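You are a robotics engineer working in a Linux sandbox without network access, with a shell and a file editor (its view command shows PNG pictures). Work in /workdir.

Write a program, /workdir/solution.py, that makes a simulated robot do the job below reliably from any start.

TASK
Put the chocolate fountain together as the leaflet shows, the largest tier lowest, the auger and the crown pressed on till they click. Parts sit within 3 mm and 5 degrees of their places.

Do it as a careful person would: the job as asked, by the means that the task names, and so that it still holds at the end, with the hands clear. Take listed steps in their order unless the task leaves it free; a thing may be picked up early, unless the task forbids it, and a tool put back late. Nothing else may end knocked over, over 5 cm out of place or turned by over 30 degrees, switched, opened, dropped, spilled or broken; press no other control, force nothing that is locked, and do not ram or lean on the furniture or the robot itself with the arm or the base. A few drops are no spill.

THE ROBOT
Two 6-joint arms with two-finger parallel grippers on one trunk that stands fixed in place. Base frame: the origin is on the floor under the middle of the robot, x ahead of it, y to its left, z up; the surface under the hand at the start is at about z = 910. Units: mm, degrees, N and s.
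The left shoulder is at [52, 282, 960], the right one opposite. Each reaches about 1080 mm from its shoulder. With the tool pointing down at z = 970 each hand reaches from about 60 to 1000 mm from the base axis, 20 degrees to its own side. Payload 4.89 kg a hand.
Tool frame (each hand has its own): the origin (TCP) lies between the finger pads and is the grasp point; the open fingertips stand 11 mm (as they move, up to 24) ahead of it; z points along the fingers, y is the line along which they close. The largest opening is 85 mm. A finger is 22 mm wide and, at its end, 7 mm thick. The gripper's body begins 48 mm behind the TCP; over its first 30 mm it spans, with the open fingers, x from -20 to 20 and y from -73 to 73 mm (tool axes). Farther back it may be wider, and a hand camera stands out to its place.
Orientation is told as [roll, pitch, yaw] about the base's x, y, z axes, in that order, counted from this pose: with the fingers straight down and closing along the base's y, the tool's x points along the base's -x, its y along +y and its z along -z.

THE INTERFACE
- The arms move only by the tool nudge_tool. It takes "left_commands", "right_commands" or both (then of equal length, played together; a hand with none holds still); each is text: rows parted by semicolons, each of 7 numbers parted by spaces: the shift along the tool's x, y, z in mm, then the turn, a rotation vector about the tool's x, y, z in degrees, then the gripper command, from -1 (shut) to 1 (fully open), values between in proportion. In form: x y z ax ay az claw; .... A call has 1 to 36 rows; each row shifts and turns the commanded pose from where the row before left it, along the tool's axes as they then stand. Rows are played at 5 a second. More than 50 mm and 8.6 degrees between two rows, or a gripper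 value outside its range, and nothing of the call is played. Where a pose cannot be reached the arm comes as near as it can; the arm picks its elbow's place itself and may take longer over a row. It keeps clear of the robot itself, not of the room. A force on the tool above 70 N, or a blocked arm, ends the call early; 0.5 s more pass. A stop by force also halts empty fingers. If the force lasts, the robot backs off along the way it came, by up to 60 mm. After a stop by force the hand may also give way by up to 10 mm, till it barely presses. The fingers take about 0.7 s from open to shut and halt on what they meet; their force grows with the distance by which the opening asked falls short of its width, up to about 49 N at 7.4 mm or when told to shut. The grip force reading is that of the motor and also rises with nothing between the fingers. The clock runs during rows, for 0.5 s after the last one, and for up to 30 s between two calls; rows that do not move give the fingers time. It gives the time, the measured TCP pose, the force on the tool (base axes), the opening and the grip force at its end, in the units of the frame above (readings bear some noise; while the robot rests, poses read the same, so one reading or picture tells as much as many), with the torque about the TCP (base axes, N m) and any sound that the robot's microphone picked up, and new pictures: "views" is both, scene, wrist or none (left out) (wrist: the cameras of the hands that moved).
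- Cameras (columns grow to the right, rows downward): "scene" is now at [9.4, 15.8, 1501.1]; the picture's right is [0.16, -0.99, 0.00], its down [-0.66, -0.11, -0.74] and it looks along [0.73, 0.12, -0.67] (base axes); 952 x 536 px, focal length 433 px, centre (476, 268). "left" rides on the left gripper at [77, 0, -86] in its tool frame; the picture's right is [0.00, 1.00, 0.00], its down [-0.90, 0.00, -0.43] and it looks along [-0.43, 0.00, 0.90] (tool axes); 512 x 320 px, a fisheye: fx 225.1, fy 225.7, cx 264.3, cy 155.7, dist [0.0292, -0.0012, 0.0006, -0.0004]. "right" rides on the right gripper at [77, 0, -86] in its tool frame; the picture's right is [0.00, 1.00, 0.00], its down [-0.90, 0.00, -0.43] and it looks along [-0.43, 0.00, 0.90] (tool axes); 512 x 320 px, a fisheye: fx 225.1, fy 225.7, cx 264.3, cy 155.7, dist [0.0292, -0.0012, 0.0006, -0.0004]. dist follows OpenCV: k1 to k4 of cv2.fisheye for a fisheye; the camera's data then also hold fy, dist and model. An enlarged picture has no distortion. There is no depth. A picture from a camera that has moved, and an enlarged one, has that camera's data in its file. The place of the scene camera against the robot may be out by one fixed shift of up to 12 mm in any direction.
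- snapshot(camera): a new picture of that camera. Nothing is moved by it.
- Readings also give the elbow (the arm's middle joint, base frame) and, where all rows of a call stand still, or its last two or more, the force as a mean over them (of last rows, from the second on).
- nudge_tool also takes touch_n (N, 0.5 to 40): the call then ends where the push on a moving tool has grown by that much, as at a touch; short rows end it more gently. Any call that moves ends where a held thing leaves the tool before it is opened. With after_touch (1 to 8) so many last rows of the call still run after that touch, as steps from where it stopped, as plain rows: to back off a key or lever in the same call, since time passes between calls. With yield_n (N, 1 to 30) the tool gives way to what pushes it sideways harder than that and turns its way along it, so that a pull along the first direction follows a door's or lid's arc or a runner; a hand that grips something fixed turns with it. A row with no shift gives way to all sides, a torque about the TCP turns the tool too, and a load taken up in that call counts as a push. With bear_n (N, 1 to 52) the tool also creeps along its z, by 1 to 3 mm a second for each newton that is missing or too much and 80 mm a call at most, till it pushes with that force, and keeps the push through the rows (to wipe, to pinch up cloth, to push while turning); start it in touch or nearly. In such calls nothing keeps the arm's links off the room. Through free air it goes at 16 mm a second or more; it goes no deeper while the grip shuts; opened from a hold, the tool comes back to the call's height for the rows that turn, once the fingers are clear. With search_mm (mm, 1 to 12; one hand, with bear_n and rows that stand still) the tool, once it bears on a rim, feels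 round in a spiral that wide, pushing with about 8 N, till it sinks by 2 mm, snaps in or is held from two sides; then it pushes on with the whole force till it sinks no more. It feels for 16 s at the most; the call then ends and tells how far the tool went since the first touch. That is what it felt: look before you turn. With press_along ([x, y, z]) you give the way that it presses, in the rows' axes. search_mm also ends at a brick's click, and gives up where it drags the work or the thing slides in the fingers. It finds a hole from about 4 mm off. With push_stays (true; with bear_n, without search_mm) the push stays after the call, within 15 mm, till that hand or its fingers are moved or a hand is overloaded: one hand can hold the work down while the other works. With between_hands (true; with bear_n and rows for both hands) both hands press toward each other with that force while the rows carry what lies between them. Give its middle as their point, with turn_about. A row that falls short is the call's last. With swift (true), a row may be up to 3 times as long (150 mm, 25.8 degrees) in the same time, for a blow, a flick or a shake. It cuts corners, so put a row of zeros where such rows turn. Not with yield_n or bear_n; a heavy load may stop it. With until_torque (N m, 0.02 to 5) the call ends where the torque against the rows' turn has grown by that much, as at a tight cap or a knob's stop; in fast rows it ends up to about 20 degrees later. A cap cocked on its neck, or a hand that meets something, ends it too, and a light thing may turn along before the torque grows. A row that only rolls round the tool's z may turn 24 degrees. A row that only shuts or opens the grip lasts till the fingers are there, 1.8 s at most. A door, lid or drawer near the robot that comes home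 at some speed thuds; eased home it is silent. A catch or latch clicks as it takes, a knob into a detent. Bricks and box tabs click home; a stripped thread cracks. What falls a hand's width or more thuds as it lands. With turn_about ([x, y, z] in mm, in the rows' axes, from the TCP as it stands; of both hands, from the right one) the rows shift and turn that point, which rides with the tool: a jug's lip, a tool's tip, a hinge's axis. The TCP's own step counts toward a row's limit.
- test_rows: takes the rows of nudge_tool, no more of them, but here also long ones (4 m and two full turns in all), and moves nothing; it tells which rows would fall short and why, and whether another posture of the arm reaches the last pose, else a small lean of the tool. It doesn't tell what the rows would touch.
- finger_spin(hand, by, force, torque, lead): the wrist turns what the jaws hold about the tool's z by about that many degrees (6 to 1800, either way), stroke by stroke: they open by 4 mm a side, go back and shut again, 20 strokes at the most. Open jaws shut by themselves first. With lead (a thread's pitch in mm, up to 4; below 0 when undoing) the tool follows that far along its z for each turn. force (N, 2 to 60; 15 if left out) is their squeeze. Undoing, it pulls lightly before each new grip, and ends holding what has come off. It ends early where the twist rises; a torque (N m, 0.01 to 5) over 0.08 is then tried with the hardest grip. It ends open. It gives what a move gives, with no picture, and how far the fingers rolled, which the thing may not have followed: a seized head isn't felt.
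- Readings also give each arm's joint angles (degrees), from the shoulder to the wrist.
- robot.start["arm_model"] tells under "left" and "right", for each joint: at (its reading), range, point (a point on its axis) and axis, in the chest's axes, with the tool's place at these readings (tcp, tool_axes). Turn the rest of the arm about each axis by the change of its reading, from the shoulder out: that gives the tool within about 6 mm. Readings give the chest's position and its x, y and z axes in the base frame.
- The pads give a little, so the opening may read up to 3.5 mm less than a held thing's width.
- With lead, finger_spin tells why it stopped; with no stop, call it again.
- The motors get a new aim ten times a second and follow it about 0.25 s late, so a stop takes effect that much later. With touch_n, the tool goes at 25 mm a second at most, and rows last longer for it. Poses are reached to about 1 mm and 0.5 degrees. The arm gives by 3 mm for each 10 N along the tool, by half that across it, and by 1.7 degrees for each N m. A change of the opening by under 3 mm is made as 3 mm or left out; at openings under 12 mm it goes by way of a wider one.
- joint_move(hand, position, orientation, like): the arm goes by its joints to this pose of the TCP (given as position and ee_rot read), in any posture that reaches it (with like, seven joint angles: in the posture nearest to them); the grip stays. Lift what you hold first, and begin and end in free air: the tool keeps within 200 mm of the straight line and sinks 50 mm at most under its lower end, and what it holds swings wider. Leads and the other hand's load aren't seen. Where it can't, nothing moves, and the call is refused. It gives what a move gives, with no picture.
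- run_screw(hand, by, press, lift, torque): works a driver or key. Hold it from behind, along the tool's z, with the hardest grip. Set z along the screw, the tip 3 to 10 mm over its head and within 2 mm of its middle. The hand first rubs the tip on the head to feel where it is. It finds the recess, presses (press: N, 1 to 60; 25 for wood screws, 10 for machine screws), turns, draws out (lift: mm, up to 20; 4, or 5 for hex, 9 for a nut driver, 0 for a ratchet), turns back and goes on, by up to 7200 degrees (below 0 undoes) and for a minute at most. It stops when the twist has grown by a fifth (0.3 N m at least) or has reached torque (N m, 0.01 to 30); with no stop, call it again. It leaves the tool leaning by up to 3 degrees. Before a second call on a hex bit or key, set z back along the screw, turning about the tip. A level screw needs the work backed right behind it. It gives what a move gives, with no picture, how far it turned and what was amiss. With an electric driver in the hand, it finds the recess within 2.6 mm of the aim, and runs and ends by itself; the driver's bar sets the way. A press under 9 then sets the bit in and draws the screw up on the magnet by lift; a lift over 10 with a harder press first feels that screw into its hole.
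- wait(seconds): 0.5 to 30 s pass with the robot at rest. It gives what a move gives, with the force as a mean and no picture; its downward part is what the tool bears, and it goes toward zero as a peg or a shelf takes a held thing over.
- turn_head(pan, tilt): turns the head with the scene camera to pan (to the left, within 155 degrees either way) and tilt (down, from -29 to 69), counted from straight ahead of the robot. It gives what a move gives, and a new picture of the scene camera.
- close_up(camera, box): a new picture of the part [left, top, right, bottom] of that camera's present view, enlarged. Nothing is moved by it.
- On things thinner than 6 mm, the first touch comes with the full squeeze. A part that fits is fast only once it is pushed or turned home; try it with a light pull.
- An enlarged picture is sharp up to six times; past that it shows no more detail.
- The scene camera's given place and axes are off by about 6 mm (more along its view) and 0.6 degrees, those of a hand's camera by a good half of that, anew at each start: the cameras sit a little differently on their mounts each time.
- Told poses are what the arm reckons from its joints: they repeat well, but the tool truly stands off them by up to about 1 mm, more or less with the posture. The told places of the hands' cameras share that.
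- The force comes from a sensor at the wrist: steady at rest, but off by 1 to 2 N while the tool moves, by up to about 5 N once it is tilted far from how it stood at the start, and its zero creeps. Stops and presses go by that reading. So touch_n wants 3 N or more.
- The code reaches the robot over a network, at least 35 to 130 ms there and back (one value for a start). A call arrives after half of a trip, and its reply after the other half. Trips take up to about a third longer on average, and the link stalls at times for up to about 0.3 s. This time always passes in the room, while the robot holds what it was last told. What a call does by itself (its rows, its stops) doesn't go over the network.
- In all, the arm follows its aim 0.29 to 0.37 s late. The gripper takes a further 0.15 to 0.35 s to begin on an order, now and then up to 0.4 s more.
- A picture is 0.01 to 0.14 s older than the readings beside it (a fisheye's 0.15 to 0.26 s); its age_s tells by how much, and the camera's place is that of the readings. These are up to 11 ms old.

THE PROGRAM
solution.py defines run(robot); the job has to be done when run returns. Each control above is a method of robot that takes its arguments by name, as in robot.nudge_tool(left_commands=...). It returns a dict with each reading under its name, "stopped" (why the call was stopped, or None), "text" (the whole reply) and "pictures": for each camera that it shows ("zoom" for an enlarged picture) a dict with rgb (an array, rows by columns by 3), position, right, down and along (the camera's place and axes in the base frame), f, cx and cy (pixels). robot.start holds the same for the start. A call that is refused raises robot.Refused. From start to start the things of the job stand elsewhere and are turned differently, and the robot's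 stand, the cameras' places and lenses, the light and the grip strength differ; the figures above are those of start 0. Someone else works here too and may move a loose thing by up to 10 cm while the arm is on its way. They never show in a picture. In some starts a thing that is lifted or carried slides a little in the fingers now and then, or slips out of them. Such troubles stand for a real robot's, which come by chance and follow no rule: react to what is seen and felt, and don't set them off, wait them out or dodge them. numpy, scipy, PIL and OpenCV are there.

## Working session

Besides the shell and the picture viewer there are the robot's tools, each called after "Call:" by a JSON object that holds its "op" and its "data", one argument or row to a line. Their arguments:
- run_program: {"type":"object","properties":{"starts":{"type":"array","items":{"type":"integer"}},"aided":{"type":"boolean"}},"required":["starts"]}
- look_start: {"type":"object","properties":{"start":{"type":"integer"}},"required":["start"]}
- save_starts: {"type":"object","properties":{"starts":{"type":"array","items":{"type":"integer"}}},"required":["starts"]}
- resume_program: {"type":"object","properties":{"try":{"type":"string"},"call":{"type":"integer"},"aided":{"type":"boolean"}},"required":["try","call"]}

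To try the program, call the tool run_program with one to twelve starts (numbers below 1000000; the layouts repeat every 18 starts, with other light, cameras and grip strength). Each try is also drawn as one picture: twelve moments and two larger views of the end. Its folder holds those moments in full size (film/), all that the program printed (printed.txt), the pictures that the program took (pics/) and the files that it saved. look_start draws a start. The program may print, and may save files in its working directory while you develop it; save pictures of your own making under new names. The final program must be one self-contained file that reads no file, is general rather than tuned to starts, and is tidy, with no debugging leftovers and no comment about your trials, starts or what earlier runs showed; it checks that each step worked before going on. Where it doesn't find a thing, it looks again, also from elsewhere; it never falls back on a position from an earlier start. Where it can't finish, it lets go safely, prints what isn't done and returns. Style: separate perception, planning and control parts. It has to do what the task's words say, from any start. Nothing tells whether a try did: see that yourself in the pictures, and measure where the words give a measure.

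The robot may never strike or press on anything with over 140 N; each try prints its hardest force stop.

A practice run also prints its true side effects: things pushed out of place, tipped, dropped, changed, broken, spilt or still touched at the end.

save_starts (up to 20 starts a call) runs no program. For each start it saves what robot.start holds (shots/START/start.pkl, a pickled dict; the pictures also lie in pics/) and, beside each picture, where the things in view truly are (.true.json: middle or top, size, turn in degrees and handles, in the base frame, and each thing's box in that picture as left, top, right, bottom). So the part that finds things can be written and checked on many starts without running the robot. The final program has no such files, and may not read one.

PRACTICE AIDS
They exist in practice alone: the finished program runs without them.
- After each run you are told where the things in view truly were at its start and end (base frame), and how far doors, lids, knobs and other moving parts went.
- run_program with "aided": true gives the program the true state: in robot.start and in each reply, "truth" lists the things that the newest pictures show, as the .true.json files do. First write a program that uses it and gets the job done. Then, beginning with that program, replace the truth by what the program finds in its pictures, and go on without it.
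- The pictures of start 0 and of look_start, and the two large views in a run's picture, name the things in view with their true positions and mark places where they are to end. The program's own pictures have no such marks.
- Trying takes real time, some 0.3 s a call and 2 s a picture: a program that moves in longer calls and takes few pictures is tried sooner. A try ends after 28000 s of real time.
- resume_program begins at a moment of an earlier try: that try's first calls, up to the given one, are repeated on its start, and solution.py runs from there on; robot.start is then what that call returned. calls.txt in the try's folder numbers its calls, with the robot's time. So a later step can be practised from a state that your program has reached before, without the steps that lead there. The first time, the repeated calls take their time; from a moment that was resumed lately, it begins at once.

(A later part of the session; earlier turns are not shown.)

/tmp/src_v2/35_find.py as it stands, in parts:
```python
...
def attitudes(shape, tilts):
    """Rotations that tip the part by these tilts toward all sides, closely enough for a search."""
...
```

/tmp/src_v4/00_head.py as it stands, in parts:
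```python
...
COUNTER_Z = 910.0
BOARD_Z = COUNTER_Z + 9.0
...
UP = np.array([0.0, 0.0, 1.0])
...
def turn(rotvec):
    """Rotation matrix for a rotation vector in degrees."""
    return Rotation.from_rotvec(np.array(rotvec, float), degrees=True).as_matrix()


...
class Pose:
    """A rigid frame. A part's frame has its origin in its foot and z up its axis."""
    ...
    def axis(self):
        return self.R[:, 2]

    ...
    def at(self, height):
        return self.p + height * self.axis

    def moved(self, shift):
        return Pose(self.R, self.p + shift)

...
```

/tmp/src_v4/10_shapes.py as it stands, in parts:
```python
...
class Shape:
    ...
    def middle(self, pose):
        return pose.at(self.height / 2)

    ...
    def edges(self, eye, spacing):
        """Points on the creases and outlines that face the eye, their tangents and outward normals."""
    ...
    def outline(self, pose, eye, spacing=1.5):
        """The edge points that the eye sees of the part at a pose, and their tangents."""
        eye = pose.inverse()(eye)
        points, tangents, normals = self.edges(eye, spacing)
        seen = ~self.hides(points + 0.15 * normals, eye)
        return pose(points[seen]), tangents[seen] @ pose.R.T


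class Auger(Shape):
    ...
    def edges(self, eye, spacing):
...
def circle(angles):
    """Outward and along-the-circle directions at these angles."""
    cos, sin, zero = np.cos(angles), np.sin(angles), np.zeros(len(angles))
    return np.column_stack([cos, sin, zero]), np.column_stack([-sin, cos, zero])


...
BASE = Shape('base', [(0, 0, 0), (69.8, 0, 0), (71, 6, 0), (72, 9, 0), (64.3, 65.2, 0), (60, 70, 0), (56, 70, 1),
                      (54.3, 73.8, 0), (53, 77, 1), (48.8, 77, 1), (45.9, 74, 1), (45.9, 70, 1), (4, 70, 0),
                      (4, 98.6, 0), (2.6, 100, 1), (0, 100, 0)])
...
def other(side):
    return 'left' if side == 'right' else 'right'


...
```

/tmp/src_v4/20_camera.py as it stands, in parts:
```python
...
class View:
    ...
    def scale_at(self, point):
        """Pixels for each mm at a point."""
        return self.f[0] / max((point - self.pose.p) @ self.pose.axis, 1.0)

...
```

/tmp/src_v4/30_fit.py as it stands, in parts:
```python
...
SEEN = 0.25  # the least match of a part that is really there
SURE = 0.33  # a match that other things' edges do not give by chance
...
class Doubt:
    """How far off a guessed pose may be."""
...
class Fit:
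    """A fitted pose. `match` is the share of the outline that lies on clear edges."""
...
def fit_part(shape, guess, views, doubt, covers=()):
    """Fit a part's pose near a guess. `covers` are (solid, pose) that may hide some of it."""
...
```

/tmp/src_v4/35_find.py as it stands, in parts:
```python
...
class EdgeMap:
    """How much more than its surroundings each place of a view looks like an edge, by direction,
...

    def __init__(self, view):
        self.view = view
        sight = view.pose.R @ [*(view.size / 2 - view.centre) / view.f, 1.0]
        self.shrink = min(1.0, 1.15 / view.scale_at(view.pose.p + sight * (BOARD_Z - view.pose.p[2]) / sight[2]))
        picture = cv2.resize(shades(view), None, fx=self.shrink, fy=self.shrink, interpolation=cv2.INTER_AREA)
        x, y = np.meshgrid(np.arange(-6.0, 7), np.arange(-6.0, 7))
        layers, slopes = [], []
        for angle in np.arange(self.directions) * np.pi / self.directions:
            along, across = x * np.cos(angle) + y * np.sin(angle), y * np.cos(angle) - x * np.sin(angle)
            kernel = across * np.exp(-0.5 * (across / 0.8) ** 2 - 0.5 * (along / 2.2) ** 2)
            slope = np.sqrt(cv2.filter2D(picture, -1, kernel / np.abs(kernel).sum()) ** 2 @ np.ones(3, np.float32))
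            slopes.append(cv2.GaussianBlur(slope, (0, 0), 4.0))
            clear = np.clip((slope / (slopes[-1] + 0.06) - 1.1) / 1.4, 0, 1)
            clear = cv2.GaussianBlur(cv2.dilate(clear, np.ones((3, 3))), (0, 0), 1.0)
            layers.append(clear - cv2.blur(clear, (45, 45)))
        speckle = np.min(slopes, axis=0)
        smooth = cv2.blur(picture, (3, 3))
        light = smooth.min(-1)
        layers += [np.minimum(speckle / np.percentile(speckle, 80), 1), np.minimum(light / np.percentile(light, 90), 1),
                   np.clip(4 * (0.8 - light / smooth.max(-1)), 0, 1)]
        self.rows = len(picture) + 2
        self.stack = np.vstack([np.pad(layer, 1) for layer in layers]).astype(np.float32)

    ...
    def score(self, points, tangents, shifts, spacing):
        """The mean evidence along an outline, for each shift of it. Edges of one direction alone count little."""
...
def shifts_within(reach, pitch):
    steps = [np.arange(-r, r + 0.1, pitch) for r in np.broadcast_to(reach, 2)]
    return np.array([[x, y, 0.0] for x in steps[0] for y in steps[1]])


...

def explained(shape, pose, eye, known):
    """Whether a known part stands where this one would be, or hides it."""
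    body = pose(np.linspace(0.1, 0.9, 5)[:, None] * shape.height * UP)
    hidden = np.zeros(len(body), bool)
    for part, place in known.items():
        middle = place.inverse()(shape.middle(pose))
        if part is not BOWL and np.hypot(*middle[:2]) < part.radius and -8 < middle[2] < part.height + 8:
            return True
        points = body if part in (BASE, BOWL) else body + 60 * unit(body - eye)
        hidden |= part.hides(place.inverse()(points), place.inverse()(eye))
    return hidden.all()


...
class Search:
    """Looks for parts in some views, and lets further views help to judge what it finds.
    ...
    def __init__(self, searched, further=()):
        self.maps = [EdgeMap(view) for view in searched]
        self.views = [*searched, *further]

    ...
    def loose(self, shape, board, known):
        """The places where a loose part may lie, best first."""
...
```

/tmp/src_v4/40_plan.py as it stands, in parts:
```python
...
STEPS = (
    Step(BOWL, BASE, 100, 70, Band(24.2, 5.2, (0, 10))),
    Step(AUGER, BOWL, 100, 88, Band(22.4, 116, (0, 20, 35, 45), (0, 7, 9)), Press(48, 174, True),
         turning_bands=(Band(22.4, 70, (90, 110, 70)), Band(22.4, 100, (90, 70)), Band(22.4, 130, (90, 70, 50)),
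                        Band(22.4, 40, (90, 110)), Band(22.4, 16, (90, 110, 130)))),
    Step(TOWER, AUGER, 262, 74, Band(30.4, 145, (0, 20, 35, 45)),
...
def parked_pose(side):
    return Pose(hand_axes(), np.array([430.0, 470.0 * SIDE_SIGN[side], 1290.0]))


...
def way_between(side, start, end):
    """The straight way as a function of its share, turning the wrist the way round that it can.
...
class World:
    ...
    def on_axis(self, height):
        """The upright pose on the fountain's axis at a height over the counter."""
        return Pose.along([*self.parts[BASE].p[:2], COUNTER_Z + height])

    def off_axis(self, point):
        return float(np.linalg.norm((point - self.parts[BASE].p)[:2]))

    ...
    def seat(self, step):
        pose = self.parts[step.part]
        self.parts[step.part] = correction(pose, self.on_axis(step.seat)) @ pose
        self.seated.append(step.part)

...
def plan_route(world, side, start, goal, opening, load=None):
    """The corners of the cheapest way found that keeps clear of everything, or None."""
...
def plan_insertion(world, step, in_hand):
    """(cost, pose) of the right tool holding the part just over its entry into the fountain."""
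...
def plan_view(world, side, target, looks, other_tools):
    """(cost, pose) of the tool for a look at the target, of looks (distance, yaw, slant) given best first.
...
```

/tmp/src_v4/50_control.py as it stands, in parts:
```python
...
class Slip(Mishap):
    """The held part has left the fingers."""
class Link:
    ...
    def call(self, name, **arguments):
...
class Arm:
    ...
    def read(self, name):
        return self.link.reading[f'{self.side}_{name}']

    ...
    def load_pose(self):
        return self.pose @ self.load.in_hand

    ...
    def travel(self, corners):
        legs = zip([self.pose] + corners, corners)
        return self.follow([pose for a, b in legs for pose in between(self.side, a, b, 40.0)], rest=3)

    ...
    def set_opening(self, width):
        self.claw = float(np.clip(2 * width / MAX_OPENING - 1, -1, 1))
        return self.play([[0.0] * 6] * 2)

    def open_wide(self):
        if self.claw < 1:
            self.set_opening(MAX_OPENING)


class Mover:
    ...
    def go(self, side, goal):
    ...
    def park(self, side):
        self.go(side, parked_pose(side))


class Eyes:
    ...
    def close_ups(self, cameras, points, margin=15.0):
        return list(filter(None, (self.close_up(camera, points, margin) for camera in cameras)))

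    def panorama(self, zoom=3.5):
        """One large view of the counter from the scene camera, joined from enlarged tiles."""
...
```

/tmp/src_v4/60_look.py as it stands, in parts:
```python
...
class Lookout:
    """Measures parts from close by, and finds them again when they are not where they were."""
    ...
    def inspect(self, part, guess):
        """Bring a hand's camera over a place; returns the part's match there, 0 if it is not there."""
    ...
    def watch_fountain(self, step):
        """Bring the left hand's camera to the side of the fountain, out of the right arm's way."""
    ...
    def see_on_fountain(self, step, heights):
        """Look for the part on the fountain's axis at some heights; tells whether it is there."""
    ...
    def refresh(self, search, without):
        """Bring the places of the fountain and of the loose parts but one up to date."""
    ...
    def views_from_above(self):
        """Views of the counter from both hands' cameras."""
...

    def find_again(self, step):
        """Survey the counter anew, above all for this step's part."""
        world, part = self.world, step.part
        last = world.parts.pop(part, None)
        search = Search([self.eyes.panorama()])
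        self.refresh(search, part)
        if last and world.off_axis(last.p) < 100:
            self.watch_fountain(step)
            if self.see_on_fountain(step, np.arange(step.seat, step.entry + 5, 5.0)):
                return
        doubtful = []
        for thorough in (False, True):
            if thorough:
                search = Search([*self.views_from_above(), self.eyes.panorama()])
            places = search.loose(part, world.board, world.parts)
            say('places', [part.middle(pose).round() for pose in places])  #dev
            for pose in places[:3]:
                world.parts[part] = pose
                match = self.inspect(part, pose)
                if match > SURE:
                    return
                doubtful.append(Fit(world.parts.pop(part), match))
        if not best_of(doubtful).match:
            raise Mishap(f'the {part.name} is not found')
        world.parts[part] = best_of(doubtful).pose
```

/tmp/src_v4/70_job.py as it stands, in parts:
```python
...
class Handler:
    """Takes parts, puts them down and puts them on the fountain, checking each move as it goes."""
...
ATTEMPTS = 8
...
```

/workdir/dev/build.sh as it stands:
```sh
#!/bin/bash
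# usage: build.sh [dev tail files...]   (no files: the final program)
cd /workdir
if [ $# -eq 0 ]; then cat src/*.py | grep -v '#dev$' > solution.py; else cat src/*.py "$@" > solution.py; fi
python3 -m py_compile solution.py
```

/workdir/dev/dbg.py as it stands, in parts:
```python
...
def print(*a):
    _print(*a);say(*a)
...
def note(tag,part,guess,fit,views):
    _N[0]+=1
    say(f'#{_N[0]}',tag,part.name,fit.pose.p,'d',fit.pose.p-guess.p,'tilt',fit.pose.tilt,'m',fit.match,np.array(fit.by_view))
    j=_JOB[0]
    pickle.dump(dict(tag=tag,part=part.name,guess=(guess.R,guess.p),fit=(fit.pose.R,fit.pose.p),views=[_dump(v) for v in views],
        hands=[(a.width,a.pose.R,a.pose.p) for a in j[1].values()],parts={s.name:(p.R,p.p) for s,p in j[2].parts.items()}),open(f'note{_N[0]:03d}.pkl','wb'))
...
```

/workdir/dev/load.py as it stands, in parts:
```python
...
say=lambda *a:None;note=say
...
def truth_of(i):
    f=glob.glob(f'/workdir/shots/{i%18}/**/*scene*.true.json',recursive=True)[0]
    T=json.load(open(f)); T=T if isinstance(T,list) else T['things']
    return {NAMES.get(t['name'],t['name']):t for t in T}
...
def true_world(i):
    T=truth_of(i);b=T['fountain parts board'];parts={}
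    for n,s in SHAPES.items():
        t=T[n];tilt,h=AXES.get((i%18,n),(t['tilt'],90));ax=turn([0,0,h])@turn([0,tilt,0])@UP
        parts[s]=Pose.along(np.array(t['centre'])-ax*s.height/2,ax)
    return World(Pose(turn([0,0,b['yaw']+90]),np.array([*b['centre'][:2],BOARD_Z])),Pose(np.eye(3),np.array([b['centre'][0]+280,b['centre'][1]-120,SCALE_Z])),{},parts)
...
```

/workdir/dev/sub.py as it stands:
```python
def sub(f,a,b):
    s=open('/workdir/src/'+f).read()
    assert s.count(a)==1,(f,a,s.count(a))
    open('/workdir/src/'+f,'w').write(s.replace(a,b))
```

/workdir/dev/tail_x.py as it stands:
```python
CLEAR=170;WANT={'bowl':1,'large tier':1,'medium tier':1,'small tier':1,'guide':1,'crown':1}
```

View /workdir/pics/a.png

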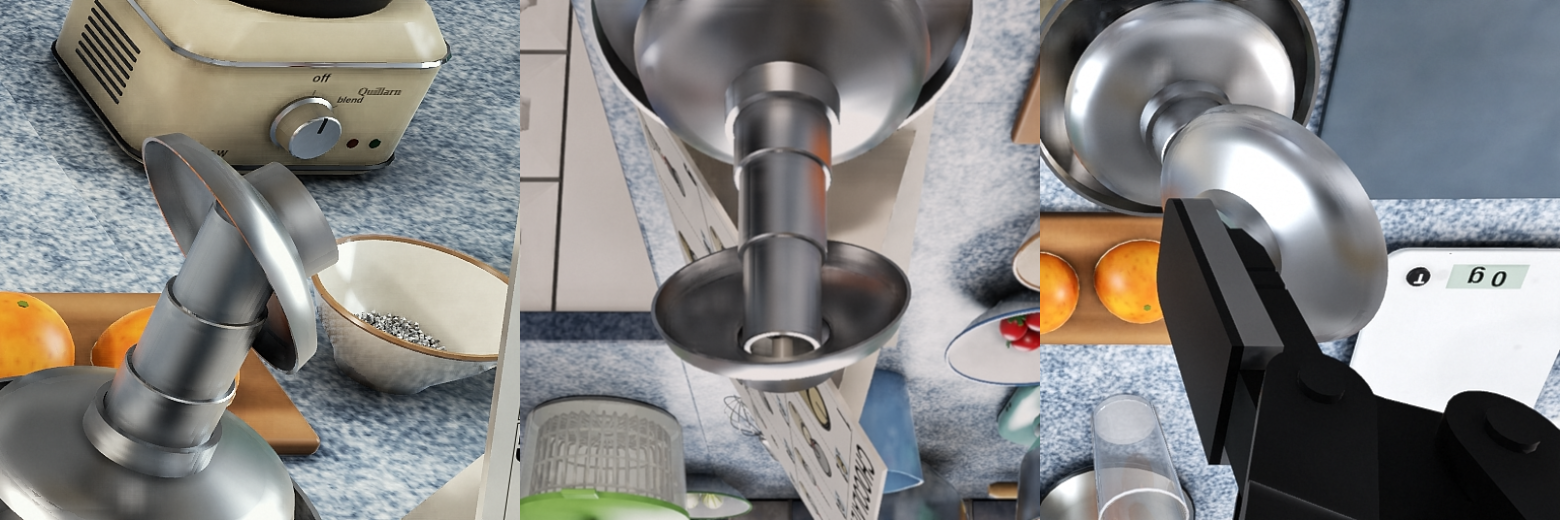

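```bash
cd /workdir && cat > /tmp/e4.py <<'EOF'
exec(open('/workdir/dev/sub.py').read())
sub('35_find.py','''    def __init__(self, view):
        self.view = view
        sight = view.pose.R @ [*(view.size / 2 - view.centre) / view.f, 1.0]
        self.shrink = min(1.0, 1.15 / view.scale_at(view.pose.p + sight * (BOARD_Z - view.pose.p[2]) / sight[2]))
''','''    def __init__(self, view, height=BOARD_Z):
        self.view = view
        sight = view.pose.R @ [*(view.size / 2 - view.centre) / view.f, 1.0]
        self.shrink = min(1.0, 1.15 / view.scale_at(view.pose.p + sight * (height - view.pose.p[2]) / sight[2]))
''')
sub('35_find.py','''def explained(shape, pose, eye, known):
''','''def skyline(fountain):
    """How high the fountain's parts reach, for each mm of distance from their axis."""
    top = np.full(250, COUNTER_Z)
    for part, pose in fountain.items():
        profile = np.linspace(part.corners, part.corners + part.sides, 80).reshape(-1, 2)
        np.maximum.at(top, profile[:, 0].astype(int), profile[:, 1] + pose.p[2])
    return top


def perches(shape, tilt, top):
    """Where the middle of a part that is tipped toward x can stay on a skyline, borne up from all sides."""
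    skin = (shape.skin - shape.height / 2 * UP) @ turn([0, tilt, 0]).T
    places = shifts_within(105, 2.5)
    places = places[np.linalg.norm(places, axis=1) < 105]
    heights = top[cdist(places[:, :2], -skin[:, :2]).astype(int)] - skin[:, 2]
    places[:, 2] = heights.max(1)
    touching = np.float32(heights > places[:, 2:] - 7)
    sides = np.float32(skin @ circle(np.arange(8) * np.pi / 4)[0].T > -10)
    return places[(touching @ sides).all(1)]


def lodged_poses(shape, maps, fountain):
    """(score, pose) of the part resting anyhow on the fountain's parts, by several edge maps, best first."""
    top, spacing, found = skyline(fountain), max(2.5, shape.bulk_radius / 11), []
    for tilt in np.linspace(1, 179, int(np.pi * shape.bulk_radius / 7)):
        places = perches(shape, tilt, top)
        levels = places[:, 2] // 60
        for rotation, level in itertools.product(shape.attitudes([tilt]), set(levels)):
            heading = turn([0, 0, np.degrees(np.arctan2(rotation[1, 2], rotation[0, 2]))])
            middles = places[levels == level] @ heading.T + fountain[BASE].p * [1, 1, 0]
            pose, shifts = Pose(rotation, middles.mean(0) - shape.height / 2 * rotation[:, 2]), middles - middles.mean(0)
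            scores = sum(edges.score(*shape.outline(pose, edges.view.pose.p, spacing), shifts, spacing) for edges in maps)
            found.append((float(scores.max()), pose.moved(shifts[scores.argmax()])))
    return sorted(found, key=lambda pair: -pair[0])


def find_lodged(shape, views, fountain, height):
    """Fits of a part that may have come to rest on the fountain, in views aimed at a height, best first."""
    guesses = []
    for _, pose in lodged_poses(shape, [EdgeMap(view, height) for view in views], fountain)[:400]:
        if len(guesses) < 30 and all(np.linalg.norm(pose.p - guess.p) > 6 for guess in guesses):
            guesses.append(pose)
    fits = [fit_part(shape, guess, views, Doubt(3.0, 3.0, 6.0), list(fountain.items())) for guess in guesses]
    return sorted(fits, key=lambda fit: -fit.match)


def explained(shape, pose, eye, known):
''')
sub('60_look.py','''    def find_again(self, step):
        """Survey the counter anew, above all for this step's part."""
        world, part = self.world, step.part
        last = world.parts.pop(part, None)
        search = Search([self.eyes.panorama()])
        self.refresh(search, part)
        if last and world.off_axis(last.p) < 100:
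            self.watch_fountain(step)
            if self.see_on_fountain(step, np.arange(step.seat, step.entry + 5, 5.0)):
                return
        doubtful = []
        for thorough in (False, True):
            if thorough:
                search = Search([*self.views_from_above(), self.eyes.panorama()])
            places = search.loose(part, world.board, world.parts)
            say('places', [part.middle(pose).round() for pose in places])  #dev
            for pose in places[:3]:
                world.parts[part] = pose
                match = self.inspect(part, pose)
                if match > SURE:
                    return
                doubtful.append(Fit(world.parts.pop(part), match))
''','''    def views_round_fountain(self, target):
        """Views of the whole fountain from both hands' cameras and the scene camera."""
        views = []
        for side, yaws in (('left', (-90, -70, -110)), ('right', (30, 0, 60, -30))):
            looks = [(distance, yaw, slant) for slant in (42, 30, 15) for distance in (380, 320) for yaw in yaws]
            pose = plan_view(self.world, side, target, looks, [parked_pose(other(side))])[1]
            if pose:
                self.mover.park(other(side))
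                self.arms[side].open_wide()
                self.mover.go(side, pose)
                views += self.eyes.close_ups([side], target, 170)
                self.mover.park(side)
        return views + self.eyes.close_ups(['scene'], target, 170)

    def places_to_inspect(self, step, search):
        """Where a lost part may be, found with more and more effort."""
        world, part = self.world, step.part
        yield from search.loose(part, world.board, world.parts)[:3]
        target = world.on_axis(step.entry / 2 + 30).p
        fountain = {seated: world.parts[seated] for seated in world.seated}
        views = self.views_round_fountain(target)  #dev
        fits = find_lodged(part, views, fountain, target[2])  #dev
        note('lodged', part, fits[0].pose, fits[0], views)  #dev
        yield from (fit.pose for fit in fits[:1] if fit.match > SEEN - 0.08)
        search = Search([*self.views_from_above(), self.eyes.panorama()])
        yield from search.loose(part, world.board, world.parts)[:3]

    def find_again(self, step):
        """Survey the counter anew, above all for this step's part."""
        world, part = self.world, step.part
        last = world.parts.pop(part, None)
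        search = Search([self.eyes.panorama()])
        self.refresh(search, part)
        if not last or world.off_axis(last.p) < 100:
            self.watch_fountain(step)
            if self.see_on_fountain(step, np.arange(step.seat, step.entry + 5, 5.0)):
                return
        doubtful = []
        for pose in self.places_to_inspect(step, search):
            say('place', part.middle(pose).round(), pose.tilt)  #dev
            world.parts[part] = pose
            match = self.inspect(part, pose)
            if match > SURE:
                return
            doubtful.append(Fit(world.parts.pop(part), match))
''')
EOF
python3 /tmp/e4.py
cat > dev/tail_over.py <<'EOF'
# practice only: the fingers are opened on purpose over the fountain
_rng=np.random.default_rng();_DROPS=set();ATTEMPTS=3
_line_up=Handler.line_up
def _dropping(self,step):
    if step.part.name in _DROPS:
        _DROPS.discard(step.part.name)
        arm=self.arms['right'];hover=plan_insertion(self.world,step,arm.load.in_hand)[1].moved(15*UP)
        corners=plan_route(self.world,'right',arm.pose,hover,arm.width,arm.load)
        last=([arm.pose]+corners)[-2];way=way_between('right',last,hover)
        back=_rng.choice([_rng.uniform(3,18),_rng.uniform(10,70)])
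        arm.travel(corners[:-1]+[way[0](max(1-back/way[1],0))])
        arm.load,load=None,arm.load;arm.set_opening(load.width+10);arm.load=load
        print('DROP',step.part.name,round(back),(arm.load_pose.p-self.world.on_axis(0).p).round())
        raise Slip('dropped on purpose')
    _line_up(self,step)
Handler.line_up=_dropping
_fa=Lookout.find_again
def _told(self,step):
    r=self.eyes.link.call('snapshot',camera='scene');t=truth_of(r).get(step.part.name) if 'truth' in r else None
    if t: say('TRUE',step.part.name,np.array(t['centre'])-self.world.on_axis(0).p,t.get('tilt'))
    _fa(self,step)
Lookout.find_again=_told
_run=run
def run(robot):
    _DROPS.update(s.part.name for s in STEPS[_rng.choice(FIRST):]);_run(robot)
EOF
echo "FIRST=[0,0,1,1,2,2,3,3,4,5,6,7]" > dev/tail_x.py
cat > dev/h6.py <<'EOF'
exec(open('/workdir/dev/shownote.py').read().split("if __name__")[0])
w=true_world(5)
for k,st in enumerate(STEPS):
    f={s:w.parts[s] for s in w.seated};top=skyline(f);t=time.time();n=0;m=0
    for tilt in np.linspace(1,179,int(np.pi*st.part.bulk_radius/7)):
        p=perches(st.part,tilt,top);n+=len(p)*len(st.part.attitudes([tilt]));m+=len(set(p[:,2]//60))*len(st.part.attitudes([tilt]))
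    print(st.part.name,len(st.part.skin),n,m,round(time.time()-t,1))
    w.seat(st)
EOF
python3 dev/h6.py
```

```text
bowl 813 1735146 3393 1.7
auger 642 10762024 11648 1.4
tower 1653 2638058 6573 3.2
large tier 738 741152 3186 1.0
medium tier 834 588136 2093 1.0
small tier 768 448804 1686 0.7
guide 187 257612 256 0.1
crown 547 269873 1183 0.3
```

```bash
cd /workdir && dev/build.sh dev/dbg.py dev/tail_over.py dev/tail_x.py && nproc
```

```text
2
```

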